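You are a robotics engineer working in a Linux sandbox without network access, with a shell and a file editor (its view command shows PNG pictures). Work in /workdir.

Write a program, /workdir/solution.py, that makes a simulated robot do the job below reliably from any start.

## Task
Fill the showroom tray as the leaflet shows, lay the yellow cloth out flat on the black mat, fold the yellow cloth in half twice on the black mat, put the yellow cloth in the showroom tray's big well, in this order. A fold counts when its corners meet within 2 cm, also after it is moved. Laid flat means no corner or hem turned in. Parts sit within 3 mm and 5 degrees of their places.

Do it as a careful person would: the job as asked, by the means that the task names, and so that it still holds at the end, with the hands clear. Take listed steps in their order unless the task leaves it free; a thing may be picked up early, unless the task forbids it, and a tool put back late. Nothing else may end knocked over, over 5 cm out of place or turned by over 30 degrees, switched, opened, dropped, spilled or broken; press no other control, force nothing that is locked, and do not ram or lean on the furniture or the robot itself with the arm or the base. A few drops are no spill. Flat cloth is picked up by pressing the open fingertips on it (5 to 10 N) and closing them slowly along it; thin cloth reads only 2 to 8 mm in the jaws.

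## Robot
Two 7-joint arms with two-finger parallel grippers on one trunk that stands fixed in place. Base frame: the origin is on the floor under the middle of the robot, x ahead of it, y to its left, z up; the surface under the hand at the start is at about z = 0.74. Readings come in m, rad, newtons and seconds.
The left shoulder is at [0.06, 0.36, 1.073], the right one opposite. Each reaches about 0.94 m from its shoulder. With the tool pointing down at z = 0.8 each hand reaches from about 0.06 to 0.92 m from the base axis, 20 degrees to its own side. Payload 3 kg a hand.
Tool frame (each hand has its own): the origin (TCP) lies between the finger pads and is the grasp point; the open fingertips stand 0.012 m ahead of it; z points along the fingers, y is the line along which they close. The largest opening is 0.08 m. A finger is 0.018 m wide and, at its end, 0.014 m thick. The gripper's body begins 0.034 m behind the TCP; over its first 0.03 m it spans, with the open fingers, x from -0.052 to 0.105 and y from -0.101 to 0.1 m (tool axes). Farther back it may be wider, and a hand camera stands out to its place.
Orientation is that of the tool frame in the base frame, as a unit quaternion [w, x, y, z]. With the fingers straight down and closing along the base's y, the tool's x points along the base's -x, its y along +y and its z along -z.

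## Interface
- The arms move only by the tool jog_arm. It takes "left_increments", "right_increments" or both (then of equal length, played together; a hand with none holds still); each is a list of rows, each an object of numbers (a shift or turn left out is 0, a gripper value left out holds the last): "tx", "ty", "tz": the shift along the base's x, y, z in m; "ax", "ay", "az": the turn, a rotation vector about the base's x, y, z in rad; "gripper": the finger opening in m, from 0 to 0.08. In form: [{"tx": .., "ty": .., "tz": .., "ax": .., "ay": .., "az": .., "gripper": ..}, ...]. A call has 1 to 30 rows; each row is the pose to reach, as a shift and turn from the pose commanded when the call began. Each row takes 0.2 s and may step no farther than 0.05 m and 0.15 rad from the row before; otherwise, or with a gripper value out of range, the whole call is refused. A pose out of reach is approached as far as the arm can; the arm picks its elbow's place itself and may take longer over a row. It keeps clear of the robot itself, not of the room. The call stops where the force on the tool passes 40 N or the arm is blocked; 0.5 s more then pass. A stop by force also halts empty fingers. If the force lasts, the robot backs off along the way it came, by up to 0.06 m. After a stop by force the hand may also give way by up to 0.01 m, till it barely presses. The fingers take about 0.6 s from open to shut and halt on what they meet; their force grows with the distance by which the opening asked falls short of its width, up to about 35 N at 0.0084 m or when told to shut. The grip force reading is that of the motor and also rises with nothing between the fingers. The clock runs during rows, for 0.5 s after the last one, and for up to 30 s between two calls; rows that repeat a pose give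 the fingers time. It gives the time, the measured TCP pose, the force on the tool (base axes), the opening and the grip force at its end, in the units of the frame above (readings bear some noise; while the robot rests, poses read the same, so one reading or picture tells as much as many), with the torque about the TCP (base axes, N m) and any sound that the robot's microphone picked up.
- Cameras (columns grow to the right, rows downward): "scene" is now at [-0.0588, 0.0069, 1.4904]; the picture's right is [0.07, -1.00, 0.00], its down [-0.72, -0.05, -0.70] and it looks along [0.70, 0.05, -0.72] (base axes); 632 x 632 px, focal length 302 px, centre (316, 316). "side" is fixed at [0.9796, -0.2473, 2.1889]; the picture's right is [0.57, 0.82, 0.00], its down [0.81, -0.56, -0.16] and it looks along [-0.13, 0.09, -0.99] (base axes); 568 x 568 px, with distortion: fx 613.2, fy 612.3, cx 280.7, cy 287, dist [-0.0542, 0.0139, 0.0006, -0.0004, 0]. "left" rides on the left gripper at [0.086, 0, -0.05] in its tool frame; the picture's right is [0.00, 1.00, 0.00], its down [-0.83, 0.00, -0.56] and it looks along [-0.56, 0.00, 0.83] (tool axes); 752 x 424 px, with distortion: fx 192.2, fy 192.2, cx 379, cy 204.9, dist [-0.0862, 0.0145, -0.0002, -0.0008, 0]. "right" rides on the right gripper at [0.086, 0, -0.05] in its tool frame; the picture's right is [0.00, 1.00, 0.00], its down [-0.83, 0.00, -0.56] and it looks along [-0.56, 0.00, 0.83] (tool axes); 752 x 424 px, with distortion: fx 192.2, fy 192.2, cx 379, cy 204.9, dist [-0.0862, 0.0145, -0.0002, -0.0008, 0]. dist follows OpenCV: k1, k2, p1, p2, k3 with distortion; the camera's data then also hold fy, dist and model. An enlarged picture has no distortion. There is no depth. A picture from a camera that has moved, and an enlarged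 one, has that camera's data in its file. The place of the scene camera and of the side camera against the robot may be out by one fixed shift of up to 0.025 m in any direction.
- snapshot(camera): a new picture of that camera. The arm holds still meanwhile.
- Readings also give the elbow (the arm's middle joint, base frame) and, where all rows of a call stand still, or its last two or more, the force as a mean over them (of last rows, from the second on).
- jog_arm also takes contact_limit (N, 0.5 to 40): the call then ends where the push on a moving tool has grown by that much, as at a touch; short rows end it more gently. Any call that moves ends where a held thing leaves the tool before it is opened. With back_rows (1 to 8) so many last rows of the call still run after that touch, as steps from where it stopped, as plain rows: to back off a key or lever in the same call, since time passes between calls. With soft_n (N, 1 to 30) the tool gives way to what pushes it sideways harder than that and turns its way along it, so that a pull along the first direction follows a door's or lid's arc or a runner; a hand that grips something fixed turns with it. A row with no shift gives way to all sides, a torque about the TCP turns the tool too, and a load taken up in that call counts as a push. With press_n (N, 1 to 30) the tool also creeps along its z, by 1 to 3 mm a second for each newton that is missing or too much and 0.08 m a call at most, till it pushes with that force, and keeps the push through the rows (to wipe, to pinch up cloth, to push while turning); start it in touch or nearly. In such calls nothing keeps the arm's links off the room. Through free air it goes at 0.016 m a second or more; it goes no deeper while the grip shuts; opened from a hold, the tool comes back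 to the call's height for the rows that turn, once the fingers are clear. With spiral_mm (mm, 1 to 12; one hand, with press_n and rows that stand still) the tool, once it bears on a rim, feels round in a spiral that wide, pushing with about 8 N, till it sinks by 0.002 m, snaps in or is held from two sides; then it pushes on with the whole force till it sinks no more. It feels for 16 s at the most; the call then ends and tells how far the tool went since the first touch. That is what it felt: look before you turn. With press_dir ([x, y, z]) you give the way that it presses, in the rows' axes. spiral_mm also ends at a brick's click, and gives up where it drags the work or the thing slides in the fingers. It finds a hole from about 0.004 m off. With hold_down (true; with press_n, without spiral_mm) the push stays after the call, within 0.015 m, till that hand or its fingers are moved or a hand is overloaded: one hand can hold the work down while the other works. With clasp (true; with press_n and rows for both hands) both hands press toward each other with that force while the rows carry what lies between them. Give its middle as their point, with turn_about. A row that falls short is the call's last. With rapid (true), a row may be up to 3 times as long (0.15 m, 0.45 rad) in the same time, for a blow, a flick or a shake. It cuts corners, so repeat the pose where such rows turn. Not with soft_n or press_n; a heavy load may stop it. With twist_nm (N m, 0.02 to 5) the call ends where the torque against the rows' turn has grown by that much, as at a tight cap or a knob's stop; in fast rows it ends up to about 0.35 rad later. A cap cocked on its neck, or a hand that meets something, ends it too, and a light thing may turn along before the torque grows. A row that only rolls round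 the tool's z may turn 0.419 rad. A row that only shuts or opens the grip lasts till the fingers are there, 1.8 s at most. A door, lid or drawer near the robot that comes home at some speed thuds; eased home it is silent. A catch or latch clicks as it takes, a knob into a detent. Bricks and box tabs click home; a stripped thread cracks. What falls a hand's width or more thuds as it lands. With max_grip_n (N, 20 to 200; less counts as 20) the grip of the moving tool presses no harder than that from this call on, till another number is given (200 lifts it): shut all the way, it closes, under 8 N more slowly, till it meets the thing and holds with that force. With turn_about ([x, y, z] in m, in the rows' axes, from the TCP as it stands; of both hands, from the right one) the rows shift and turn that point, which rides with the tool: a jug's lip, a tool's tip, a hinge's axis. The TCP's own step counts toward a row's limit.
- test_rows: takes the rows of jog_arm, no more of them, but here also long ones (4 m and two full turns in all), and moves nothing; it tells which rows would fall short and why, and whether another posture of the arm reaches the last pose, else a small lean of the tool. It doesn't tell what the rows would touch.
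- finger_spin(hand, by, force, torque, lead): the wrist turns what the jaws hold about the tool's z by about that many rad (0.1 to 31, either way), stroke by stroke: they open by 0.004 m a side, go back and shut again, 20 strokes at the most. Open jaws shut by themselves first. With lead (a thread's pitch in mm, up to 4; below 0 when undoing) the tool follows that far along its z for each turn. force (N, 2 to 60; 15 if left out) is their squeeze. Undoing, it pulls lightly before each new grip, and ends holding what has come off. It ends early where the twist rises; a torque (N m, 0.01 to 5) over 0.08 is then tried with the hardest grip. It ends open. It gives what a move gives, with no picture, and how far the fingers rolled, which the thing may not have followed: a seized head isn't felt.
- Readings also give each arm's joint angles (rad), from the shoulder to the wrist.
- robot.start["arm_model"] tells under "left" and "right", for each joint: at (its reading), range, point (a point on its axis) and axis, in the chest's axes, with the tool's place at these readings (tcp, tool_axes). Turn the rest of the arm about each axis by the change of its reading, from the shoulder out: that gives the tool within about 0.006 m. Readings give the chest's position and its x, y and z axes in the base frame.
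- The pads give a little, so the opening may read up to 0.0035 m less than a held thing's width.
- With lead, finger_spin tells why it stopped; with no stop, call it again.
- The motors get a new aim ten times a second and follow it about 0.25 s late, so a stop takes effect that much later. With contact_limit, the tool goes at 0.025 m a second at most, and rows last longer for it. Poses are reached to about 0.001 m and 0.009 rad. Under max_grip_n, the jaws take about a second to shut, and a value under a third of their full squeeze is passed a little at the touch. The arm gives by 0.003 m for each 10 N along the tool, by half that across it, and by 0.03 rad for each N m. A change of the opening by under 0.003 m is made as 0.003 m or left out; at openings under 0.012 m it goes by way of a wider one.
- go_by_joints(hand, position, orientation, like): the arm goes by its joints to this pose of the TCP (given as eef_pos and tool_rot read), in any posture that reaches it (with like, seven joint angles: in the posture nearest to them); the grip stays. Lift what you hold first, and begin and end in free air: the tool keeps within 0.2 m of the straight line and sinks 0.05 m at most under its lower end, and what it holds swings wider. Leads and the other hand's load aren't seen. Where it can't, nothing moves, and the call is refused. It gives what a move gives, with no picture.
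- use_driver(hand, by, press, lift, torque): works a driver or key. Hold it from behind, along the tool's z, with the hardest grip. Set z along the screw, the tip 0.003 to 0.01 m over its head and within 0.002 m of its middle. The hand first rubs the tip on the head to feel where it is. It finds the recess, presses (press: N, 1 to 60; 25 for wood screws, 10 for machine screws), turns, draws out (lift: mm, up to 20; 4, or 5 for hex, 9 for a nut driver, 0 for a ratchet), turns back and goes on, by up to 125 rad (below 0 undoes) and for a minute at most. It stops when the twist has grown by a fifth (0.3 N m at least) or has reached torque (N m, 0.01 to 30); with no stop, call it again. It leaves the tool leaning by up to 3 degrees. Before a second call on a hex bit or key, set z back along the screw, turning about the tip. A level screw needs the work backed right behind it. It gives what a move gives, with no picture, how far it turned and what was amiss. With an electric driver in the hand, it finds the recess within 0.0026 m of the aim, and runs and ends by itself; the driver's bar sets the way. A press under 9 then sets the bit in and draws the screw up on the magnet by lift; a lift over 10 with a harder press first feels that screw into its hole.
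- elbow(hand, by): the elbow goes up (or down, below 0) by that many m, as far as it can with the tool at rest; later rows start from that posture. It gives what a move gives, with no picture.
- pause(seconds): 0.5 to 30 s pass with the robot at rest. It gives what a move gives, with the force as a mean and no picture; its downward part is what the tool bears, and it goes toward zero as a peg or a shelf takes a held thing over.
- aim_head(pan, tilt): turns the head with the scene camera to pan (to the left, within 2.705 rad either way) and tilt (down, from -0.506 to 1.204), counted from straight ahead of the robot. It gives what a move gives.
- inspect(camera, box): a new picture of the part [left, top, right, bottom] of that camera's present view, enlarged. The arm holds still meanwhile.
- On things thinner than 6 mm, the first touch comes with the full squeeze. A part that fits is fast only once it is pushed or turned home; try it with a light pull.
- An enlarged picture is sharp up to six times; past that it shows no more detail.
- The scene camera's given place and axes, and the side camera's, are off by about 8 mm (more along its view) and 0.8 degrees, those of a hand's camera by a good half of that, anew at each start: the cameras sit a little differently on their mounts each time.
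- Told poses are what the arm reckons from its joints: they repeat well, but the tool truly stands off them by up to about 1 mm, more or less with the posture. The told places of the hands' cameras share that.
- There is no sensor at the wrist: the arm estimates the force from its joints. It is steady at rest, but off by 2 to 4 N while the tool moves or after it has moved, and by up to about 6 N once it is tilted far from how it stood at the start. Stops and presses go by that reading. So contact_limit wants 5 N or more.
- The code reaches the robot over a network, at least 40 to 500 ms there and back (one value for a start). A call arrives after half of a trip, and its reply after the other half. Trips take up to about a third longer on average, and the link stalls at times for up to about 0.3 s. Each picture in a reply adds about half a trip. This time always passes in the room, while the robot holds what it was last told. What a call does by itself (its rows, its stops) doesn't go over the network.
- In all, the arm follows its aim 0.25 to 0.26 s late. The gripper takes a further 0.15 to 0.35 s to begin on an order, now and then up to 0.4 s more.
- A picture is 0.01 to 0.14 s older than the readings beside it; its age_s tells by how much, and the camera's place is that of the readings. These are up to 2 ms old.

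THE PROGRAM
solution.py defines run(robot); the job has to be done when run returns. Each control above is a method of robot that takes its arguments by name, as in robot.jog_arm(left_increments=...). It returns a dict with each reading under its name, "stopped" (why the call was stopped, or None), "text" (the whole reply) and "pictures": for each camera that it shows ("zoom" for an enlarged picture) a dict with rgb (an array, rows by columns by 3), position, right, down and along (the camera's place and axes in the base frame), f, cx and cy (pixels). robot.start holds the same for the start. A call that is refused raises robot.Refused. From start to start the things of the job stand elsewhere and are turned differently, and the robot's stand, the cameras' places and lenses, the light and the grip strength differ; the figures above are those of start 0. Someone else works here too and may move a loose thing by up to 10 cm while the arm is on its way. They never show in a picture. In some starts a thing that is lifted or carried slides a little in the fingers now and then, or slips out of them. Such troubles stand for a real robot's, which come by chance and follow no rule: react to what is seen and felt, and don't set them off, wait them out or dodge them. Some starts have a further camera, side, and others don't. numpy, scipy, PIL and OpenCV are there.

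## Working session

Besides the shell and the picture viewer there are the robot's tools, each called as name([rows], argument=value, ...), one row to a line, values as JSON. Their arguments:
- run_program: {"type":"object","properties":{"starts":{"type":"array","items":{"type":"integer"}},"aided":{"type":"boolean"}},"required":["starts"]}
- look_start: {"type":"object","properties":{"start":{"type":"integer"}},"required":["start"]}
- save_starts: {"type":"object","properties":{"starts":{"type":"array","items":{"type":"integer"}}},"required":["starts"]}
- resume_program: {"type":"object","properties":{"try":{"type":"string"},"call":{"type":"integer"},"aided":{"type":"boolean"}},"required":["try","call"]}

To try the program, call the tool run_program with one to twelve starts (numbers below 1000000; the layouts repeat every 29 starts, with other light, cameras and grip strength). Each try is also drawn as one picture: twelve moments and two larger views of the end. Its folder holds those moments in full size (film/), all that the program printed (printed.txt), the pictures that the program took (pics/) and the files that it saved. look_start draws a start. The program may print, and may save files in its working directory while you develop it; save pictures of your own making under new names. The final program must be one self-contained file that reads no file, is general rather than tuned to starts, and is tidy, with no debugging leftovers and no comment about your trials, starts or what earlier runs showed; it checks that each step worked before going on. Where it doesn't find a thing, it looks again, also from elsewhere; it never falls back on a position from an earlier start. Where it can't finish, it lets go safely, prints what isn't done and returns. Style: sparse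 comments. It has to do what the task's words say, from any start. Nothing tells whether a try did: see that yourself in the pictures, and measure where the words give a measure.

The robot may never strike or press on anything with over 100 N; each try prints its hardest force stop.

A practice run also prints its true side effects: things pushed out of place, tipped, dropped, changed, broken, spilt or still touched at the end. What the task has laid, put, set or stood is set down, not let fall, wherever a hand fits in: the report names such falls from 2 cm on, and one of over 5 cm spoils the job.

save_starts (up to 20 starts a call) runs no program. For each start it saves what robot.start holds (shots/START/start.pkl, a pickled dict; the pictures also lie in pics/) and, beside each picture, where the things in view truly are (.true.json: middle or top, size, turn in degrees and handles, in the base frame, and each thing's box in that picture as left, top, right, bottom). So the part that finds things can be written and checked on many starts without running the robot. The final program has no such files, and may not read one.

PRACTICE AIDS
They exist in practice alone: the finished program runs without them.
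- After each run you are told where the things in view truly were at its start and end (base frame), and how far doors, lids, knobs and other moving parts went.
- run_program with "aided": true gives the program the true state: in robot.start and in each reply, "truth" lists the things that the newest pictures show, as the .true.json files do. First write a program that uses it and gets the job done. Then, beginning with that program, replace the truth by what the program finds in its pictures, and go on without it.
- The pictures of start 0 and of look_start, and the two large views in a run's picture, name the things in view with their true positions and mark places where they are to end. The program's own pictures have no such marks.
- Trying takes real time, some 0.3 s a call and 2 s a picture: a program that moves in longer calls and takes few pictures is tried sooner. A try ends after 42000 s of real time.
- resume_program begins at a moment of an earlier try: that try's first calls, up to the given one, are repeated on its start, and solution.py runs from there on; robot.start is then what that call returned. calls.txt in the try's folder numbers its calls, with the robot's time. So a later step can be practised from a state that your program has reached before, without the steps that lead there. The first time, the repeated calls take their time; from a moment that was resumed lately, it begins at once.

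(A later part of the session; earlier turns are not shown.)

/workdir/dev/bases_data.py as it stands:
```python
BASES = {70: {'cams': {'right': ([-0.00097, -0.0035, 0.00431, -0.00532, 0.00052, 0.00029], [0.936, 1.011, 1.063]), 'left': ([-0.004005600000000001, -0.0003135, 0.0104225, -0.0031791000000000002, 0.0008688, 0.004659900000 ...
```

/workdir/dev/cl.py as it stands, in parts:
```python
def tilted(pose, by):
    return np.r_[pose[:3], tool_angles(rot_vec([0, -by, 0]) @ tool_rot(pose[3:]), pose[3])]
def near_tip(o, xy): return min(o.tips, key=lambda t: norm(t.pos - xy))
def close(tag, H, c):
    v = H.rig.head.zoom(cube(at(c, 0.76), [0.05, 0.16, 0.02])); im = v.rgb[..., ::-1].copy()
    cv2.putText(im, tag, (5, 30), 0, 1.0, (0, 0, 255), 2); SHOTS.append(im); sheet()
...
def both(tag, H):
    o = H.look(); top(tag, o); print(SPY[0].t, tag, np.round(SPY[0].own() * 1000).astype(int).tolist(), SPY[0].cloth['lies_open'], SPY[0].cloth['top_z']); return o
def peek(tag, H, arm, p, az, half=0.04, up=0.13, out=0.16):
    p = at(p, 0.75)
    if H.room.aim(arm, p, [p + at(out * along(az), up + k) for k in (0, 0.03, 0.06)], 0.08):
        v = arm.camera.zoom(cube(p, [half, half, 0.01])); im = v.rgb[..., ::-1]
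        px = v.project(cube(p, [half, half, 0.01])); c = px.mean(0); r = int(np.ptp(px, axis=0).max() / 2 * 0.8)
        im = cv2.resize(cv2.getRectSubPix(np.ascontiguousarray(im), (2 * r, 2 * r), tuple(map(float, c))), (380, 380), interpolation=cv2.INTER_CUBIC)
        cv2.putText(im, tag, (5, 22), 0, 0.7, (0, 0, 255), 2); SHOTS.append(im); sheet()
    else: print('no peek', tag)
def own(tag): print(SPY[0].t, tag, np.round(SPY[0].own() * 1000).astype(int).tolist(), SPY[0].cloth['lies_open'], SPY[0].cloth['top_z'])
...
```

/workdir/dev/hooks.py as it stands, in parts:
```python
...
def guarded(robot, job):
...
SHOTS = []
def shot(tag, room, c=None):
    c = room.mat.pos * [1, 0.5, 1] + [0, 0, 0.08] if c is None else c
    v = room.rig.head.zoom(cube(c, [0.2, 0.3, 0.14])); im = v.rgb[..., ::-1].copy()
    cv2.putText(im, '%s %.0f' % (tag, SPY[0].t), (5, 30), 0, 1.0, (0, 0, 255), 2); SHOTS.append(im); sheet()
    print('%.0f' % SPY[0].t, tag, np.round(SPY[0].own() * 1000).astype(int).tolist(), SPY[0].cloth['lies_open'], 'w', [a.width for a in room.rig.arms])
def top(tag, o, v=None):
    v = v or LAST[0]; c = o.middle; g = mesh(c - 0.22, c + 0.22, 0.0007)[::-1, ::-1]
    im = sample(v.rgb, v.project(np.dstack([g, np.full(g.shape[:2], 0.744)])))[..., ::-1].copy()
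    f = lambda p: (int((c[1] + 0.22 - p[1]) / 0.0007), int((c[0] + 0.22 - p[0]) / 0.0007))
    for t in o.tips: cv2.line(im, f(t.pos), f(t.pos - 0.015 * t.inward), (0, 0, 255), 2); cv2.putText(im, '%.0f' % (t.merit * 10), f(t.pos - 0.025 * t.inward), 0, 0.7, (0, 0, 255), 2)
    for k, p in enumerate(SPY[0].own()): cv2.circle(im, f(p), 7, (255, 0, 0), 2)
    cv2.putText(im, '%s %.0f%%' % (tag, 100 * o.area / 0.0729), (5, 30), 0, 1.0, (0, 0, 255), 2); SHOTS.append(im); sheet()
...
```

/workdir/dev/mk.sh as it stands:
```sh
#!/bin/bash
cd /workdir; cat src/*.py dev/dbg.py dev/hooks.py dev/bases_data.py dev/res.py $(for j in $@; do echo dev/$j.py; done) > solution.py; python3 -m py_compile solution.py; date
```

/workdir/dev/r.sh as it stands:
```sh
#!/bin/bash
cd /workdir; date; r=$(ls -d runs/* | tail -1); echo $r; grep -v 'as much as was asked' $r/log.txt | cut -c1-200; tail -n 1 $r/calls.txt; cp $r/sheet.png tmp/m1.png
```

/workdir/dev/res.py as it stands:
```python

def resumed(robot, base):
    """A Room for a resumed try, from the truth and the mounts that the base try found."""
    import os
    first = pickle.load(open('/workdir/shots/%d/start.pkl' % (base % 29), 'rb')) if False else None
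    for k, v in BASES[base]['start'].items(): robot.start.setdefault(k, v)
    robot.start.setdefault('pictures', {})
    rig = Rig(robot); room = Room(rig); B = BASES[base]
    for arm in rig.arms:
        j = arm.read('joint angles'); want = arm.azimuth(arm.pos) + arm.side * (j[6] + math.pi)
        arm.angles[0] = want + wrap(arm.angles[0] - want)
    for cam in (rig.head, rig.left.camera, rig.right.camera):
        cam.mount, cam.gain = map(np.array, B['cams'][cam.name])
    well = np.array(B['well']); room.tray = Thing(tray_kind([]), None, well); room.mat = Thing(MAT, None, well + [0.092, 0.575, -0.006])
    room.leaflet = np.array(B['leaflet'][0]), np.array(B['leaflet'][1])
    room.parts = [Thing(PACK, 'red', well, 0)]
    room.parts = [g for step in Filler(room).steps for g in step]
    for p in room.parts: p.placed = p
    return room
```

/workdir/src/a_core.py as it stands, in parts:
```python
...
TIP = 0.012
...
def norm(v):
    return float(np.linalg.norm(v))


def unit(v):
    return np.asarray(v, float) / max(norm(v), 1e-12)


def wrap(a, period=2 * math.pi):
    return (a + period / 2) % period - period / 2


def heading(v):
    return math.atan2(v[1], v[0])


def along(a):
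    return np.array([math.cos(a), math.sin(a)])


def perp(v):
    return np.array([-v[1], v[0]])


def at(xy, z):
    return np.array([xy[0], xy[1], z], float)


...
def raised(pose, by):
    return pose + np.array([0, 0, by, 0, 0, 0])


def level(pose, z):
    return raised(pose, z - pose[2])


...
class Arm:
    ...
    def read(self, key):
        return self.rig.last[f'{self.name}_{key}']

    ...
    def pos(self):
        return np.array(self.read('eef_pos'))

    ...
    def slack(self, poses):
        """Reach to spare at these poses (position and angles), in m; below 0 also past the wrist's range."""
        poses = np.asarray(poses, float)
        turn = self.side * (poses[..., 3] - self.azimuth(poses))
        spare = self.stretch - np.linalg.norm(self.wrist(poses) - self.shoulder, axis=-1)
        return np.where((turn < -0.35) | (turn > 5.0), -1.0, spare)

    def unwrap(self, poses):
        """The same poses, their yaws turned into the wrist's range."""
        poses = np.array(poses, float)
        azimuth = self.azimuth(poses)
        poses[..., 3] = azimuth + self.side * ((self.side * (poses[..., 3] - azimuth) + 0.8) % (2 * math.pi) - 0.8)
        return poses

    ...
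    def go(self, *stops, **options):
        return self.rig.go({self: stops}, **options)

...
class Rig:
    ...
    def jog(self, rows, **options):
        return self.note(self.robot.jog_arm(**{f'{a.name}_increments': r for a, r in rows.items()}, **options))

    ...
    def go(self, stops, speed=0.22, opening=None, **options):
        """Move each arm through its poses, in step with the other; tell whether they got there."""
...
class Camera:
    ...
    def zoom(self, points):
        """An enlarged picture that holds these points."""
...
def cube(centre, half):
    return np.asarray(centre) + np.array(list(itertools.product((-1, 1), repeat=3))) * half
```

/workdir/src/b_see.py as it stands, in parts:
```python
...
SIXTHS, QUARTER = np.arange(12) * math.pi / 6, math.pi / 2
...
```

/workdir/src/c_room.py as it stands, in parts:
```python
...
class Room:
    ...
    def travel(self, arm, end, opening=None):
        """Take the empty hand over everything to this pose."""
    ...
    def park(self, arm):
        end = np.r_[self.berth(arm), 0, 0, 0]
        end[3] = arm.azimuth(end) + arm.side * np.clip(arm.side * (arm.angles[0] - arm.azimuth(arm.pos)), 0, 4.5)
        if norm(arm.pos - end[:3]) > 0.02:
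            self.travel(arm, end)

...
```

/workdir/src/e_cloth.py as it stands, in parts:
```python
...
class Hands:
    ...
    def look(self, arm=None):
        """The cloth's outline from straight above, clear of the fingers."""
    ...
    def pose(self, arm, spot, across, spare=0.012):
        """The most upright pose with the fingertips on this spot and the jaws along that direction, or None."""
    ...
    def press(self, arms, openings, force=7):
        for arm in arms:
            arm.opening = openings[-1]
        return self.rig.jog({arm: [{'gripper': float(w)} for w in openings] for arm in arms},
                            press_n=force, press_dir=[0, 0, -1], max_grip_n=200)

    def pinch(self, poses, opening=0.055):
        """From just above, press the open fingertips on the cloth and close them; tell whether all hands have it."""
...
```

View /workdir/tmp/m1.png

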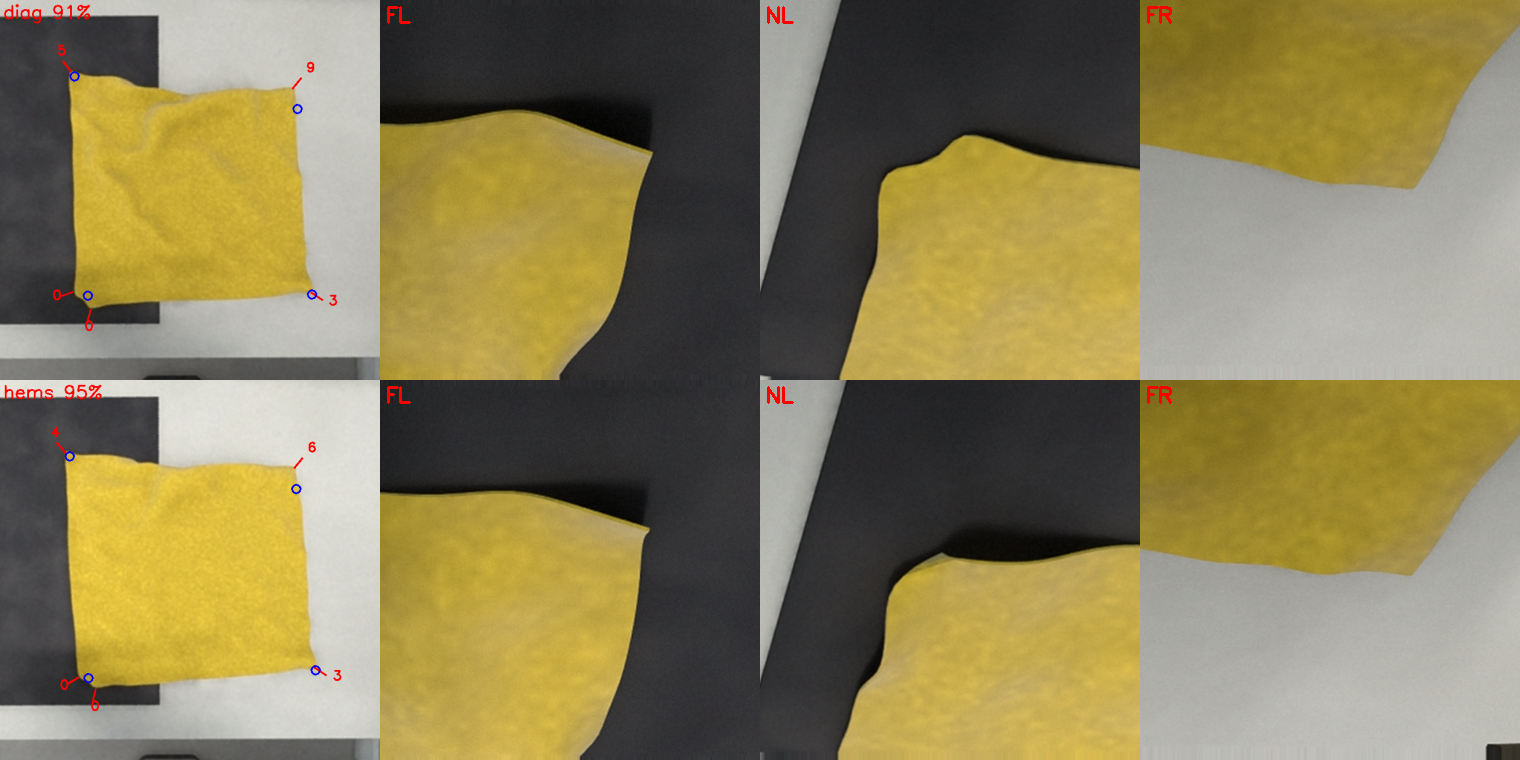

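```bash
cd /workdir && cat >> dev/cl.py <<'E'
def drag(H, arm, start, by, force=8, w=0.0):
    start = np.array(start); p = H.pose(arm, start, perp(by)); H.room.travel(arm, level(p, 0.82), w); arm.go(raised(p, 0.005), speed=0.1); H.press([arm], [w] * 4, force)
    arm.go(arm.pose + np.r_[by, 0, 0, 0, 0], speed=0.04, press_n=force, press_dir=[0, 0, -1]); arm.go(raised(arm.pose, 0.06))
    arm.camera.zoom(cube(arm.pos, 0.05)); own('drag')
def pitched(arm, spot, yaw, pitch, rise, H):
    ahead = 0.006 * pitch * np.cos(pitch) - TIP * np.sin(pitch)
    return np.r_[spot + ahead * along(yaw), H.surface + 0.0015 + 0.009 * abs(np.sin(pitch)) + TIP * np.cos(pitch) + rise, yaw, pitch, 0]
def side(H, P, Q, way, yc=0.03, w=0.05):
    rig, room = H.rig, H.room; L, R = rig.arms; line = unit(P - Q); body = perp(line) * np.sign(perp(line) @ (H.where - P))
    poses = {a: H.pose(a, t - 0.02 * a.side * line + 0.012 * body, line) for a, t in ((L, P), (R, Q))}
    rig.go({a: [level(p, 0.88)] for a, p in poses.items()}, opening=w)
    print('side pinch', H.pinch(poses, w), L.width, R.width, L.angles, R.angles)
    d = norm(L.pos - R.pos); turn = wrap(QUARTER - heading(L.pos - R.pos)); yaws = {a: a.angles[0] + turn for a in rig.arms}
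    ends = lambda x, d, rise, t=0: {a: [pitched(a, np.array([x, yc + a.side * d / 2]), yaws[a], t * np.sign(math.cos(yaws[a])), rise, H)] for a in rig.arms}
    rig.go({a: [level(a.pose, 0.88)] for a in rig.arms})
    rig.go(ends(0.68, d - 0.01, 0.29, 0.5 * way))
    rig.go(ends(0.68, 0.3, 0.29, 0.5 * way), speed=0.025, contact_limit=5); d = norm(L.pos - R.pos); print('taut', d, L.read('ft_force'), R.read('ft_force'))
    shot('taut', room); d -= 0.01
    if way < 0:
        rig.go(ends(0.87, d, 0.28, 0.6)); rig.go(ends(0.63, d, 0.03, 0.0), speed=0.15); rig.go(ends(0.59, d, 0.008), speed=0.1); rig.go(ends(0.57, d, 0.002), speed=0.06)
    else:
        rig.go(ends(0.51, d, 0.28, 0.5)); rig.go(ends(0.76, d, 0.03, 0.4), speed=0.15); rig.go(ends(0.80, d, 0.008, 0.3), speed=0.1); rig.go(ends(0.82, d, 0.002, 0.3), speed=0.06)
    H.press(rig.arms, [0, 0, 0], 6)
    rig.jog({a: [{'gripper': float(g), 'ty': a.side * float(g) / 2 * 0.8} for g in (0.012, 0.02, 0.028, 0.036, 0.044, 0.052, 0.06, 0.06)] for a in rig.arms}, press_n=6, press_dir=[0, 0, -1])
    rig.go({a: [raised(a.pose, 0.02), raised(a.pose, 0.1)] for a in rig.arms}, speed=0.1)
    H.where = np.array([0.69, yc])
    return both('side %d' % way, H)
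E
cat > dev/c8.py <<'E'

def job(robot):
    room = resumed(robot, 70); rig = room.rig; L, R = rig.arms; H = Hands(room); H.where = np.array([0.7, 0.02])
    drag(H, L, (0.583, 0.143), np.array([0.018, -0.018]))
    room.park(L)
    drag(H, R, (0.815, -0.085), np.array([-0.03, 0.0]))
    drag(H, R, (0.80, -0.085), np.array([-0.025, 0.0]))
    o = both('unrolled', H); c = SPY[0].own()[:, :2]
    o = side(H, c[1], c[0], -1); c = SPY[0].own()[:, :2]
    peek('NL', H, L, c[1], 1.9); peek('FR', H, L, c[3], 2.2)
    o = side(H, c[2], near_tip(o, c[3]).pos, 1); c = SPY[0].own()[:, :2]
    peek('FL', H, L, c[2] - 0.015, 1.7)
def run(robot): guarded(robot, job)
E
dev/mk.sh cl c8
```

```text
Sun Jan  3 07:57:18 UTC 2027
```

resume_program(try="028_start70", call=632, aided=true)

```text
start 70: the program ran to its end; ended at 1105 s after 72 calls; force stops 0; side effects: none; picture: runs/029_start70/film.png
truly, at the start (base frame, m): small cleaner bottle middle [0.675, -0.047, 0.78], turned -23.0 degrees; round watch charger middle [0.564, -0.108, 0.746], turned 147.0 degrees; green watch head middle [0.689, -0.187, 0.745], turned -74.0 degrees; green strap pack middle [0.779, 0.038, 0.772], turned 165.0 degrees; round watch charger middle [0.561, -0.201, 0.746], turned -45.0 degrees; purple watch head middle [0.692, -0.124, 0.745], turned -135.0 degrees; purple strap pack middle [0.887, -0.051, 0.772], turned 115.0 degrees; round watch charger middle [0.859, -0.161, 0.746], turned -10.0 degrees; orange watch head middle [0.598, -0.045, 0.745], turned -88.0 degrees; orange strap pack middle [0.768, -0.112, 0.772], turned -32.0 degrees; round watch charger middle [0.786, -0.031, 0.746], turned 142.0 degrees; red watch head middle [0.617, -0.193, 0.745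], turned -6.0 degrees; red strap pack middle [0.694, 0.007, 0.772], turned 11.0 degrees; yellow cloth middle [0.765, 0.223, 0.76], its own corners [[0.764, 0.312, 0.743], [0.74, 0.228, 0.745], [0.705, 0.127, 0.743], [0.696, 0.256, 0.745]], 27% lying open; black mat top [0.73, 0.24, 0.742], turned -90.0 degrees; showroom tray's big well top [0.638, -0.335, 0.748], turned -90.0 degrees
truly, at the end (base frame, m): small cleaner bottle middle [0.848, -0.475, 0.788], turned -22.0 degrees; round watch charger middle [0.847, -0.275, 0.754], turned 149.0 degrees; green watch head middle [0.77, -0.282, 0.753], turned -89.0 degrees; green strap pack middle [0.574, -0.471, 0.78], turned 91.0 degrees; round watch charger middle [0.848, -0.324, 0.754], turned -47.0 degrees; purple watch head middle [0.77, -0.344, 0.753], turned -91.0 degrees; purple strap pack middle [0.618, -0.471, 0.78], turned -90.0 degrees; round watch charger middle [0.847, -0.375, 0.754], turned -69.0 degrees; orange watch head middle [0.77, -0.405, 0.753], turned -90.0 degrees; orange strap pack middle [0.661, -0.47, 0.78], turned -90.0 degrees; round watch charger middle [0.848, -0.425, 0.754], turned 113.0 degrees; red watch head middle [0.771, -0.468, 0.753], turned -89.0 degrees; red strap pack middle [0.707, -0.47, 0.78], turned 90.0 degrees; yellow cloth middle [0.727, 0.048, 0.744], its own corners [[0.578, -0.063, 0.753], [0.628, 0.187, 0.743], [0.839, 0.133, 0.774], [0.829, -0.075, 0.741]], 88% lying open; black mat top [0.73, 0.24, 0.742], turned -90.0 degrees; showroom tray's big well top [0.638, -0.335, 0.748], turned -90.0 degrees
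None
```

```bash
/workdir/dev/r.sh
```

```text
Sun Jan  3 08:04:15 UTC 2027
runs/029_start70
986.6 drag [[591, -120, 746], [589, 133, 743], [839, 165, 753], [801, -98, 744]] 0.89 0.757
999.0 drag [[591, -120, 746], [589, 133, 743], [841, 164, 753], [776, -98, 745]] 0.86 0.76
1005.9 drag [[591, -120, 746], [589, 133, 743], [844, 159, 753], [754, -95, 745]] 0.84 0.762
1016.2 unrolled [[591, -120, 746], [589, 133, 743], [844, 159, 753], [754, -95, 745]] 0.84 0.762
side pinch True 0.002 0.0022 [ 0.008 -0.    -0.002] [ 0.012 -0.002 -0.002]
   [1036.5] right hand out of reach, approached as far as the arm can: row 5 (row 5: the arm is stretched; short by 0.006 m and 0.017 rad)
taut 0.2114385253448387 [1.1, -2.9, -0.4] [-2.3, 0.7, 1.3]
1038 taut [[679, -78, 1054], [659, 132, 1039], [709, 187, 817], [687, -77, 798]] 0.21 w [0.002, 0.0022]
1056.3 side -1 [[558, -88, 755], [557, 160, 743], [767, 166, 761], [823, -88, 741]] 0.86 0.781
no peek FR
side pinch True 0.0037 0.0022 [ 0.2083 -0.0024 -0.0038] [0.2165 0.1578 0.007 ]
taut 0.20500041463372703 [0.2, -4.0, -0.2] [-0.3, 2.7, -0.9]
1084 taut [[646, -56, 804], [665, 163, 858], [671, 132, 1067], [696, -73, 1042]] 0.2 w [0.002, 0.0022]
1100.5 side 1 [[578, -63, 753], [628, 187, 743], [839, 133, 774], [829, -75, 741]] 0.88 0.774
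704 1105.3 s inspect
```

View /workdir/tmp/m1.png

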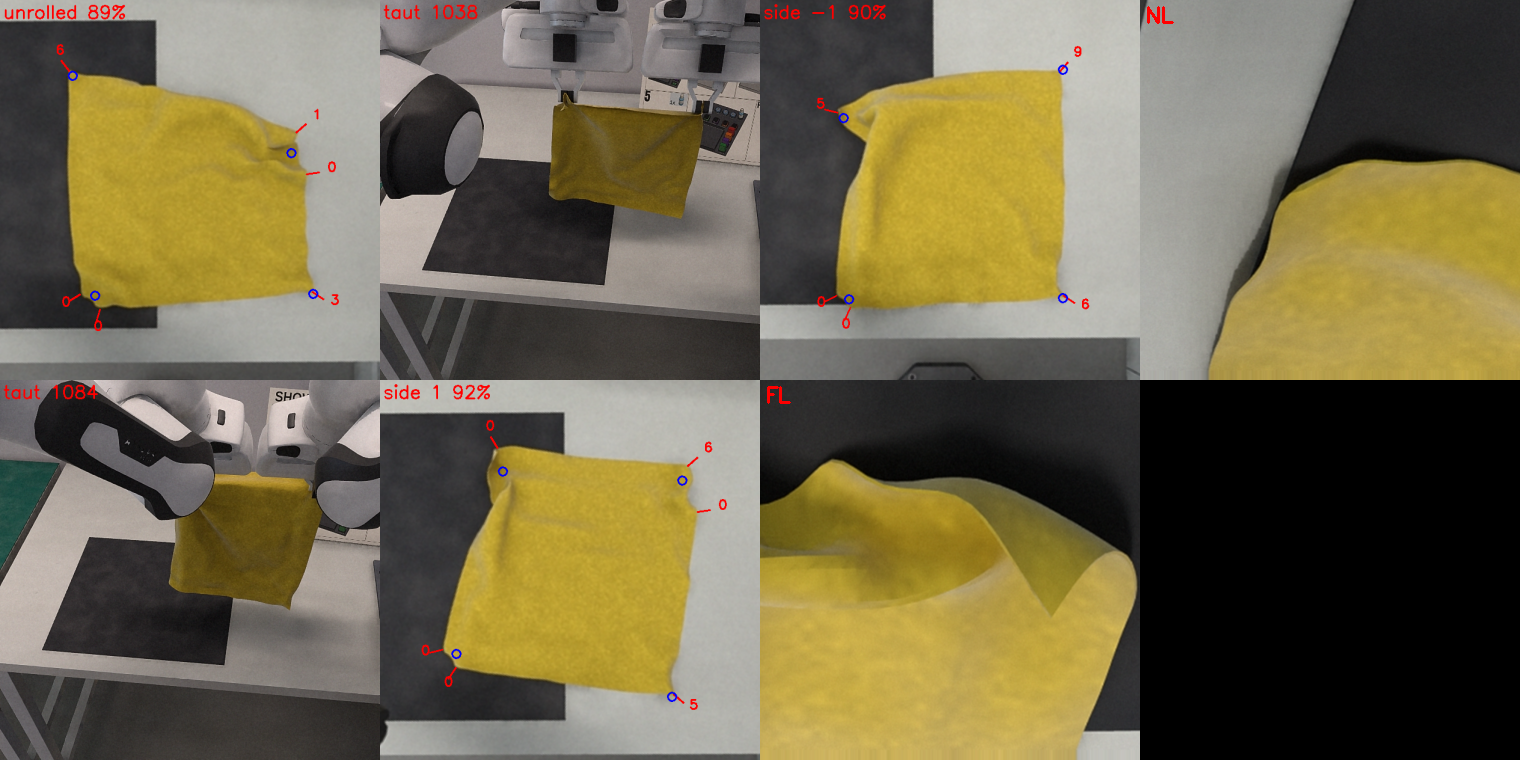

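```bash
cd /workdir && python3 -c "
exec(open('dev/bases_data.py').read()); print(list(BASES))"; cat > dev/c9.py <<'E'

def edge_round(H, P, Q, body, w=0.04, yc=0.05, xe=0.6, stretch=True):
    rig, room = H.rig, H.room; L, R = rig.arms; line = unit(P - Q); d = norm(P - Q)
    pit = -0.3 if d < 0.2 else 0.0
    poses = {a: a.unwrap(pitched(a, t, heading(line * a.side), pit, 0, H)) for a, t in ((L, P), (R, Q))}
    print('slack', [a.slack(p) for a, p in poses.items()], d)
    rig.go({a: [level(p, 0.88) + np.r_[line * a.side * 0.04, 0, 0, 0, 0]] for a, p in poses.items()}, opening=w)
    print('pinch', H.pinch(poses, w), L.width, R.width, L.pos, R.pos)
    d = norm(L.pos - R.pos)
    ends = lambda x, d, z, t=0: {a: [tilted(np.r_[x, yc + a.side * d / 2, z, a.side * QUARTER, 0, 0], t)] for a in rig.arms}
    rig.go({a: [level(a.pose, 0.88)] for a in rig.arms})
    rig.go(ends(0.7, max(d - 0.005, 0.19), 1.05))
    if stretch: rig.go(ends(0.7, 0.3, 1.05), speed=0.025, contact_limit=5); d = norm(L.pos - R.pos) - 0.006; print('taut', d, L.read('ft_force'), R.read('ft_force'))
    shot('taut', room); d -= 0.002
    rig.go(ends(0.88, d, 1.02, 0.6)); rig.go(ends(xe + 0.05, d, 0.79, 0.2), speed=0.15); rig.go(ends(xe, d, 0.772), speed=0.08); rig.go(ends(xe - 0.003, d, 0.758), speed=0.05)
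    close('down', H, np.array([xe, yc]))
    H.press(rig.arms, [0, 0, 0], 6)
    rig.jog({a: [{'gripper': float(g), 'tx': -float(g) / 2} for g in (0.012, 0.02, 0.028, 0.036, w + 0.004, w + 0.004)] + [{'tx': -w / 2 - k} for k in (0.007, 0.012, 0.017)] for a in rig.arms}, press_n=6, press_dir=[0, 0, -1])
    rig.go({a: [raised(a.pose, 0.02), raised(a.pose, 0.1)] for a in rig.arms}, speed=0.1)
    H.where = np.array([xe + 0.1, yc])
    return both('edge', H)
E
cat dev/c9.py >> dev/cl.py; cat > dev/c9.py <<'E'

def job(robot):
    room = resumed(robot, 75); rig = room.rig; L, R = rig.arms; H = Hands(room)
    o = both('heap', H); top('heap', o); SHOTS.pop()
    for pit in (0, -0.3):
        rig.go({a: [np.r_[0.66, 0.05 + a.side * 0.14, 0.92, a.side * QUARTER, pit, 0]] for a in rig.arms})
        rig.go({a: [np.r_[0.66, 0.05 + a.side * 0.045, 0.92, a.side * QUARTER, pit, 0]] for a in rig.arms}, speed=0.05, contact_limit=8); print('spacing', pit, norm(L.pos - R.pos))
    rig.go({a: [np.r_[0.66, 0.05 + a.side * 0.14, 0.92, a.side * QUARTER, 0, 0]] for a in rig.arms})
    tips = sorted(filter(is_true, o.tips), key=lambda t: t.pos[1]); print(tips)
    Q, P = tips[:2]
    o = edge_round(H, P.pos + 0.028 * P.inward, Q.pos + 0.028 * Q.inward, None)
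def run(robot): guarded(robot, job)
E
dev/mk.sh cl c9
```

```text
[70, 73, 65, 75, 68]
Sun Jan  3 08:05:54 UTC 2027
```

resume_program(try="018_start75", call=275, aided=true)

```text
start 75: the program ran to its end; ended at 633 s after 9 calls; force stops 0; side effects: none; picture: runs/030_start75/film.png
truly, at the start (base frame, m): small cleaner bottle middle [0.906, -0.16, 0.78], turned 15.0 degrees; round watch charger middle [0.638, -0.015, 0.746], turned 114.0 degrees; green watch head middle [0.669, -0.243, 0.745], turned -82.0 degrees; green strap pack middle [0.615, -0.084, 0.772], turned -110.0 degrees; round watch charger middle [0.79, -0.057, 0.746], turned -72.0 degrees; purple watch head middle [0.83, -0.139, 0.745], turned -172.0 degrees; purple strap pack middle [0.732, -0.094, 0.772], turned -59.0 degrees; round watch charger middle [0.678, -0.112, 0.746], turned 176.0 degrees; orange watch head middle [0.752, -0.18, 0.745], turned 63.0 degrees; orange strap pack middle [0.901, -0.097, 0.772], turned 146.0 degrees; round watch charger middle [0.559, -0.076, 0.746], turned 95.0 degrees; red watch head middle [0.679, -0.18, 0.745], turned -171.0 degrees; red strap pack middle [0.826, -0.207, 0.772], turned -38.0 degrees; yellow cloth middle [0.728, 0.203, 0.759], its own corners [[0.746, 0.3, 0.743], [0.713, 0.228, 0.743], [0.667, 0.086, 0.743], [0.656, 0.227, 0.747]], 27% lying open; black mat top [0.73, 0.19, 0.742], turned -90.0 degrees; showroom tray's big well top [0.638, -0.385, 0.748], turned -90.0 degrees
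truly, at the end (base frame, m): small cleaner bottle middle [0.848, -0.526, 0.788], turned 0.0 degrees; round watch charger middle [0.848, -0.324, 0.754], turned 158.0 degrees; green watch head middle [0.77, -0.332, 0.753], turned -90.0 degrees; green strap pack middle [0.574, -0.52, 0.78], turned -91.0 degrees; round watch charger middle [0.848, -0.425, 0.754], turned -101.0 degrees; purple watch head middle [0.769, -0.395, 0.753], turned -90.0 degrees; purple strap pack middle [0.618, -0.521, 0.78], turned -90.0 degrees; round watch charger middle [0.848, -0.474, 0.754], turned -48.0 degrees; orange watch head middle [0.77, -0.457, 0.753], turned -90.0 degrees; orange strap pack middle [0.662, -0.521, 0.78], turned 90.0 degrees; round watch charger middle [0.848, -0.375, 0.754], turned 94.0 degrees; red watch head middle [0.77, -0.518, 0.753], turned -90.0 degrees; red strap pack middle [0.706, -0.521, 0.78], turned -90.0 degrees; yellow cloth middle [0.728, 0.203, 0.759], its own corners [[0.746, 0.3, 0.743], [0.713, 0.228, 0.743], [0.667, 0.086, 0.743], [0.656, 0.227, 0.747]], 27% lying open; black mat top [0.73, 0.19, 0.742], turned -90.0 degrees; showroom tray's big well top [0.638, -0.385, 0.748], turned -90.0 degrees
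NameError("name 'is_true' is not defined")
```

```bash
/workdir/dev/r.sh
```

```text
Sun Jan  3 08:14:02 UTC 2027
runs/030_start75
613.2 heap [[746, 300, 743], [713, 228, 743], [667, 86, 743], [656, 227, 747]] 0.27 0.807
   [623.7] stopped in row 9 (left hand): the arm was blocked (arm near the other arm); the commanded pose is now the measured one
spacing 0 0.13610058780181664
spacing -0.3 0.0892004484293661
Traceback (most recent call last):
  File "solution.py", line 1719, in guarded
    end = job(robot)
  File "solution.py", line 1886, in job
    tips = sorted(filter(is_true, o.tips), key=lambda t: t.pos[1]); print(tips)
                         ^^^^^^^
NameError: name 'is_true' is not defined
284 632.6 s jog_arm
```

View /workdir/tmp/m1.png

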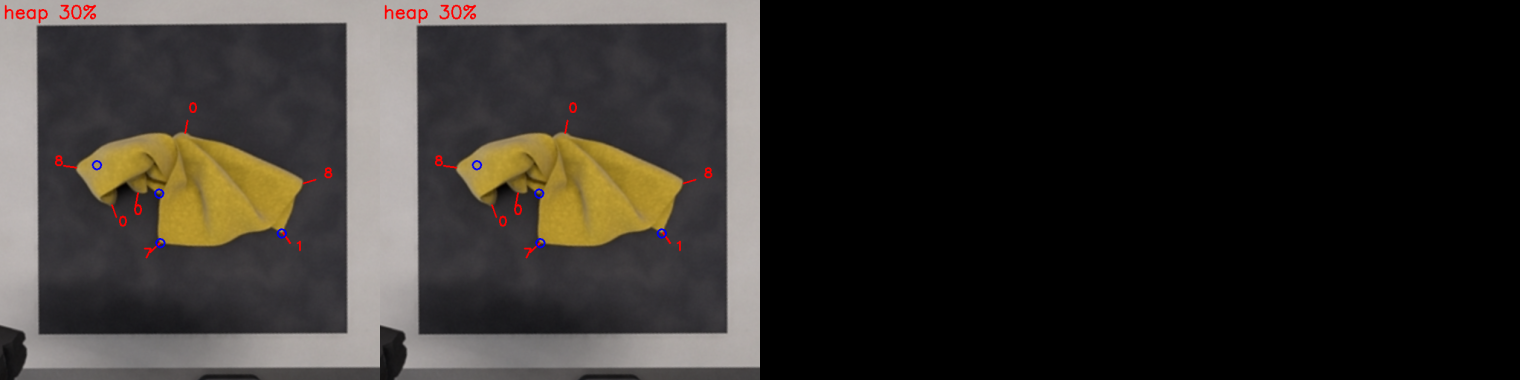

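```bash
cd /workdir && cat >> dev/cl.py <<'E'
def is_true(t): return np.linalg.norm(SPY[0].own()[:, :2] - t.pos, axis=1).min() < 0.012
E
cat > dev/c9.py <<'E'

def job(robot):
    room = resumed(robot, 75); rig = room.rig; L, R = rig.arms; H = Hands(room)
    o = H.look()
    P, Q = near_tip(o, [0.656, 0.227]), near_tip(o, [0.72, 0.06])
    o = edge_round(H, P.pos + 0.026 * P.inward, Q.pos + 0.026 * Q.inward, None, xe=0.58)
def run(robot): guarded(robot, job)
E
dev/mk.sh cl c9
```

```text
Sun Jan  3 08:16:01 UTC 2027
```

resume_program(try="018_start75", call=275, aided=true)

```text
start 75: the program ran to its end; ended at 668 s after 26 calls; force stops 0; side effects: none; picture: runs/031_start75/film.png
truly, at the start (base frame, m): small cleaner bottle middle [0.906, -0.16, 0.78], turned 15.0 degrees; round watch charger middle [0.638, -0.015, 0.746], turned 114.0 degrees; green watch head middle [0.669, -0.243, 0.745], turned -82.0 degrees; green strap pack middle [0.615, -0.084, 0.772], turned -110.0 degrees; round watch charger middle [0.79, -0.057, 0.746], turned -72.0 degrees; purple watch head middle [0.83, -0.139, 0.745], turned -172.0 degrees; purple strap pack middle [0.732, -0.094, 0.772], turned -59.0 degrees; round watch charger middle [0.678, -0.112, 0.746], turned 176.0 degrees; orange watch head middle [0.752, -0.18, 0.745], turned 63.0 degrees; orange strap pack middle [0.901, -0.097, 0.772], turned 146.0 degrees; round watch charger middle [0.559, -0.076, 0.746], turned 95.0 degrees; red watch head middle [0.679, -0.18, 0.745], turned -171.0 degrees; red strap pack middle [0.826, -0.207, 0.772], turned -38.0 degrees; yellow cloth middle [0.728, 0.203, 0.759], its own corners [[0.746, 0.3, 0.743], [0.713, 0.228, 0.743], [0.667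, 0.086, 0.743], [0.656, 0.227, 0.747]], 27% lying open; black mat top [0.73, 0.19, 0.742], turned -90.0 degrees; showroom tray's big well top [0.638, -0.385, 0.748], turned -90.0 degrees
truly, at the end (base frame, m): small cleaner bottle middle [0.848, -0.526, 0.788], turned 0.0 degrees; round watch charger middle [0.848, -0.324, 0.754], turned 158.0 degrees; green watch head middle [0.77, -0.332, 0.753], turned -90.0 degrees; green strap pack middle [0.574, -0.52, 0.78], turned -91.0 degrees; round watch charger middle [0.848, -0.425, 0.754], turned -101.0 degrees; purple watch head middle [0.769, -0.395, 0.753], turned -90.0 degrees; purple strap pack middle [0.618, -0.521, 0.78], turned -90.0 degrees; round watch charger middle [0.848, -0.474, 0.754], turned -48.0 degrees; orange watch head middle [0.77, -0.457, 0.753], turned -90.0 degrees; orange strap pack middle [0.662, -0.521, 0.78], turned 90.0 degrees; round watch charger middle [0.848, -0.375, 0.754], turned 94.0 degrees; red watch head middle [0.77, -0.518, 0.753], turned -90.0 degrees; red strap pack middle [0.706, -0.521, 0.78], turned -90.0 degrees; yellow cloth middle [0.67, 0.032, 0.749], its own corners [[0.812, 0.157, 0.744], [0.787, -0.06, 0.741], [0.556, -0.086, 0.744], [0.559, 0.149, 0.743]], 73% lying open; black mat top [0.73, 0.19, 0.742], turned -90.0 degrees; showroom tray's big well top [0.638, -0.385, 0.748], turned -90.0 degrees
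None
```

```bash
/workdir/dev/r.sh
```

```text
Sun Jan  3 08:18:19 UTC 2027
runs/031_start75
slack [array(0.1892), array(0.0151)] 0.1308098606296568
pinch True 0.0018 0.002 [0.6746 0.2104 0.7675] [0.7185 0.0839 0.7655]
taut 0.15713693634490014 [-2.4, -6.1, -2.8] [-0.8, 7.4, -1.8]
640 taut [[714, 149, 792], [722, -39, 799], [676, -75, 1030], [692, 152, 1042]] 0.11 w [0.0018, 0.002]
666.9 edge [[812, 157, 744], [787, -60, 741], [556, -86, 744], [559, 149, 743]] 0.73 0.785
301 667.4 s inspect
```

View /workdir/tmp/m1.png

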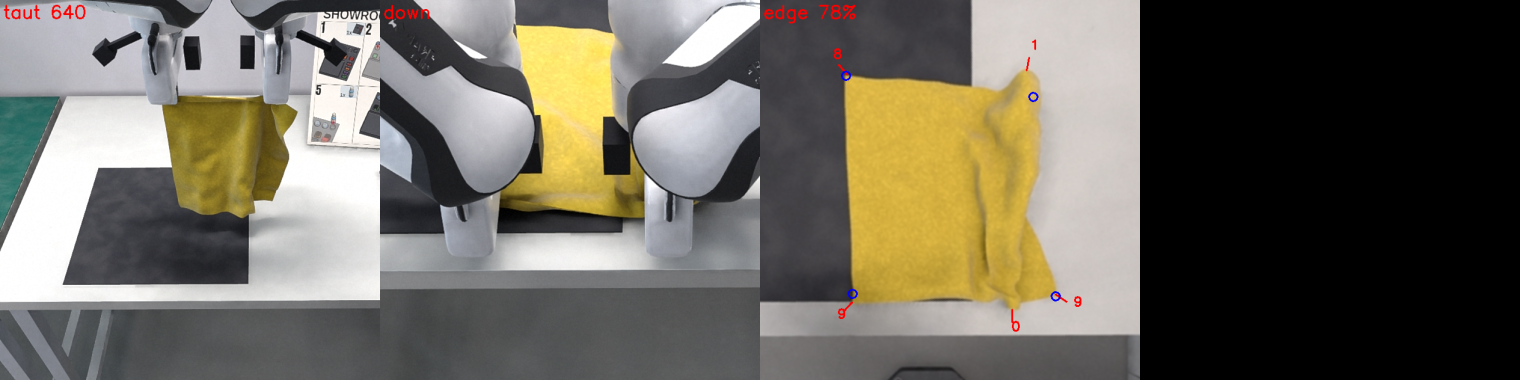

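```bash
cd /workdir && cut -c1-250 runs/031_start75/log.txt | head -5; tail -n 26 runs/031_start75/calls.txt | tr '\n' ';'; cat runs/031_start75/printed.txt | head
```

```text
slack [array(0.1892), array(0.0151)] 0.1308098606296568
pinch True 0.0018 0.002 [0.6746 0.2104 0.7675] [0.7185 0.0839 0.7655]
   [639.9] stopped in row 3 (right hand): the force on the tool changed by as much as was asked; the commanded pose now lies on the row's line, as far along as the tool got
taut 0.15713693634490014 [-2.4, -6.1, -2.8] [-0.8, 7.4, -1.8]
640 taut [[714, 149, 792], [722, -39, 799], [676, -75, 1030], [692, 152, 1042]] 0.11 w [0.0018, 0.002]
276 606.9 s jog_arm;277 613.0 s jog_arm;278 613.5 s snapshot;279 614.2 s inspect;280 620.9 s jog_arm;281 623.3 s jog_arm;282 625.2 s jog_arm;283 627.5 s jog_arm;284 632.5 s jog_arm;285 634.7 s jog_arm;286 636.3 s jog_arm;287 638.3 s jog_arm;288 639.9 s jog_arm;289 640.4 s snapshot;290 641.3 s inspect;291 643.5 s jog_arm;292 646.9 s jog_arm;293 648.7 s jog_arm;294 650.2 s jog_arm;295 650.7 s inspect;296 652.6 s jog_arm;297 655.4 s jog_arm;298 657.6 s jog_arm;299 661.6 s jog_arm;300 666.9 s jog_arm;301 667.4 s inspect;None
```

```bash
cd /workdir && python3 - <<'E'
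s=open('dev/cl.py').read()
s=s.replace("max(d - 0.005, 0.19)","d - 0.003")
s+='''
def gaps4():
    c = SPY[0].own(); return np.round([norm(c[i] - c[j]) * 1000 for i, j in ((0, 1), (1, 2), (2, 3), (3, 0), (0, 2), (1, 3))])
def rect(o):
    b = cv2.boxPoints(cv2.minAreaRect((o.points * 1000).astype(np.float32))).astype(float) / 1000; c = b.mean(0)
    u, v = b[1] - b[0], b[2] - b[1]
    if abs(u[0]) < abs(v[0]): u, v = v, u
    return c, u * np.sign(u[0]), v * np.sign(v[1])
def fold1(H, o, xe, yc, w=0.04):
    rig = H.rig; L, R = rig.arms; c, u, v = rect(o); print('rect', c, u, v)
    poses = {a: H.pose(a, c + a.side * (v / 2 - 0.012 * unit(v)), u) for a in rig.arms}
    rig.go({a: [level(p, 0.88)] for a, p in poses.items()}, opening=w)
    print('pinch', H.pinch(poses, w), L.width, R.width)
    d = norm(L.pos - R.pos); turn = wrap(QUARTER - heading(L.pos - R.pos)); yaws = {a: a.angles[0] + turn for a in rig.arms}
    ends = lambda x, z, t=0: {a: [tilted(np.r_[x, yc + a.side * d / 2, z, yaws[a], 0, 0], t)] for a in rig.arms}
    rig.go({a: [level(a.pose, 0.9)] for a in rig.arms}, speed=0.12); shot('mid', H.room); print(gaps4())
    rig.go(ends(xe + 0.18, 0.9, 0.3), speed=0.15); rig.go(ends(xe + 0.04, 0.775, 0.3), speed=0.1); rig.go(ends(xe, 0.762, 0.3), speed=0.06)
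    rig.jog({a: [{'gripper': g} for g in (0.012, 0.02, 0.025, 0.025)] for a in rig.arms})
    rig.go({a: [raised(a.pose, 0.02), raised(a.pose, 0.1)] for a in rig.arms}, speed=0.1)
    H.where = np.array([xe + 0.06, yc]); o = both('fold1', H); print(gaps4()); return o
def fold2(H, o, w=0.05):
    rig = H.rig; L, R = rig.arms; c, u, v = rect(o); print('rect', c, u, v)
    p = H.pose(L, c, v); H.room.travel(L, level(p, 0.85), w)
    print('pinch', H.pinch({L: raised(p, 0.002)}, w), L.width)
    L.go(level(L.pose, 0.9), speed=0.12); shot('mid', H.room); print(gaps4())
    d = at(unit(v), 0); q = lambda s, z: np.r_[at(c, z) + s * d, p[3:]]
    L.go(q(0.05, 0.9), speed=0.15); L.go(q(-0.09, 0.778), speed=0.1); L.go(q(-0.125, 0.763), speed=0.06)
    rig.jog({L: [{'gripper': g} for g in (0.012, 0.02, 0.025, 0.025)]}); L.go(raised(L.pose, 0.02), raised(L.pose, 0.1), speed=0.1)
    H.where = c - 0.06 * unit(v); o = both('fold2', H); print(gaps4()); return o
'''
open('dev/cl.py','w').write(s)
E
cat > dev/c10.py <<'E'

def job(robot):
    room = resumed(robot, 75); rig = room.rig; L, R = rig.arms; H = Hands(room); H.where = np.array([0.68, 0.05])
    o = H.look()
    P, Q = near_tip(o, [0.812, 0.157]).pos, near_tip(o, [0.559, 0.149]).pos; line = unit(P - Q); body = -perp(line)
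    o = edge_round(H, P - 0.011 * line + 0.034 * body, Q + 0.011 * line + 0.034 * body, None, xe=0.63, yc=0.15, stretch=False); print(gaps4())
    o = fold1(H, o, 0.6, 0.17); peek('fold', H, L, (0.67, 0.3), 1.7, 0.08)
    o = fold2(H, o); peek('fold', H, L, H.where, 1.7, 0.08); peek('fold', H, L, H.where, 3.0, 0.08)
def run(robot): guarded(robot, job)
E
dev/mk.sh cl c10
```

```text
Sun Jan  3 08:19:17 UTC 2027
```

resume_program(try="031_start75", call=301, aided=true)

```text
start 75: the program ran to its end; ended at 821 s after 65 calls; force stops 0; side effects: none; picture: runs/032_start75/film.png
truly, at the start (base frame, m): small cleaner bottle middle [0.906, -0.16, 0.78], turned 15.0 degrees; round watch charger middle [0.638, -0.015, 0.746], turned 114.0 degrees; green watch head middle [0.669, -0.243, 0.745], turned -82.0 degrees; green strap pack middle [0.615, -0.084, 0.772], turned -110.0 degrees; round watch charger middle [0.79, -0.057, 0.746], turned -72.0 degrees; purple watch head middle [0.83, -0.139, 0.745], turned -172.0 degrees; purple strap pack middle [0.732, -0.094, 0.772], turned -59.0 degrees; round watch charger middle [0.678, -0.112, 0.746], turned 176.0 degrees; orange watch head middle [0.752, -0.18, 0.745], turned 63.0 degrees; orange strap pack middle [0.901, -0.097, 0.772], turned 146.0 degrees; round watch charger middle [0.559, -0.076, 0.746], turned 95.0 degrees; red watch head middle [0.679, -0.18, 0.745], turned -171.0 degrees; red strap pack middle [0.826, -0.207, 0.772], turned -38.0 degrees; yellow cloth middle [0.728, 0.203, 0.759], its own corners [[0.746, 0.3, 0.743], [0.713, 0.228, 0.743], [0.667, 0.086, 0.743], [0.656, 0.227, 0.747]], 27% lying open; black mat top [0.73, 0.19, 0.742], turned -90.0 degrees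; showroom tray's big well top [0.638, -0.385, 0.748], turned -90.0 degrees
truly, at the end (base frame, m): small cleaner bottle middle [0.848, -0.526, 0.788], turned 0.0 degrees; round watch charger middle [0.848, -0.324, 0.754], turned 158.0 degrees; green watch head middle [0.77, -0.332, 0.753], turned -90.0 degrees; green strap pack middle [0.574, -0.52, 0.78], turned -91.0 degrees; round watch charger middle [0.848, -0.425, 0.754], turned -101.0 degrees; purple watch head middle [0.769, -0.395, 0.753], turned -90.0 degrees; purple strap pack middle [0.618, -0.521, 0.78], turned -90.0 degrees; round watch charger middle [0.848, -0.474, 0.754], turned -48.0 degrees; orange watch head middle [0.77, -0.457, 0.753], turned -90.0 degrees; orange strap pack middle [0.662, -0.521, 0.78], turned 90.0 degrees; round watch charger middle [0.848, -0.375, 0.754], turned 94.0 degrees; red watch head middle [0.77, -0.518, 0.753], turned -90.0 degrees; red strap pack middle [0.706, -0.521, 0.78], turned -90.0 degrees; yellow cloth middle [0.712, 0.187, 0.759], its own corners [[0.782, 0.114, 0.755], [0.723, 0.136, 0.77], [0.7, 0.179, 0.743], [0.648, 0.224, 0.766]], 22% lying open; black mat top [0.73, 0.19, 0.742], turned -90.0 degrees; showroom tray's big well top [0.638, -0.385, 0.748], turned -90.0 degrees
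None
```

```bash
/workdir/dev/r.sh
```

```text
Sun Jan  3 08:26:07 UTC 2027
runs/032_start75
slack [array(0.0203), array(0.1052)] 0.23900002857418376
   [676.8] left hand out of reach, approached as far as the arm can: row 14 (row 14: the arm is stretched; short by 0.007 m and 0.017 rad) | right hand out of reach, approached as far as the arm can: 
   [678.9] stopped in row 3 (left hand): the arm was blocked (arm near the other arm); the commanded pose is now the measured one
pinch True 0.002 0.0041 [0.8014 0.1219 0.7644] [0.5615 0.1162 0.7665]
   [701.2] right hand out of reach, approached as far as the arm can: row 2 (row 2: the arm would meet the other arm; short by 0.015 m and 0.105 rad)
701 taut [[793, 150, 868], [824, 20, 743], [559, -25, 743], [574, 113, 871]] 0.53 w [0.0018, 0.0041]
   [704.1] right hand out of reach, approached as far as the arm can: row 1 (row 1: the arm would meet the other arm; short by 0.017 m and 0.07 rad)
733.2 edge [[639, 275, 743], [787, 143, 743], [584, -23, 742], [622, 33, 745]] 0.49 0.772
[198. 262.  68. 243. 303. 198.]
rect [0.6219 0.1178] [ 0.1835 -0.1528] [0.1669 0.2004]
pinch False 0.002 0.0
750 mid [[712, 222, 743], [702, 217, 795], [620, 16, 745], [641, 81, 747]] 0.27 w [0.002, 0.0]
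[ 53. 223.  68. 158. 226. 157.]
772.1 fold1 [[709, 225, 768], [668, 264, 796], [687, 110, 745], [705, 179, 747]] 0.26 0.796
[ 63. 163.  71.  51. 119. 105.]
rect [0.6984 0.2308] [0.1225 0.0685] [-0.1072  0.1917]
pinch True 0.0018
794 mid [[705, 235, 913], [671, 248, 868], [697, 151, 748], [645, 215, 764]] 0.14 w [0.0018, 0.025]
[ 58. 156.  84. 162. 185. 112.]
810.5 fold2 [[782, 114, 755], [723, 136, 770], [700, 179, 743], [648, 224, 766]] 0.22 0.789
[ 65.  56.  73. 174. 105. 116.]
366 820.5 s inspect
```

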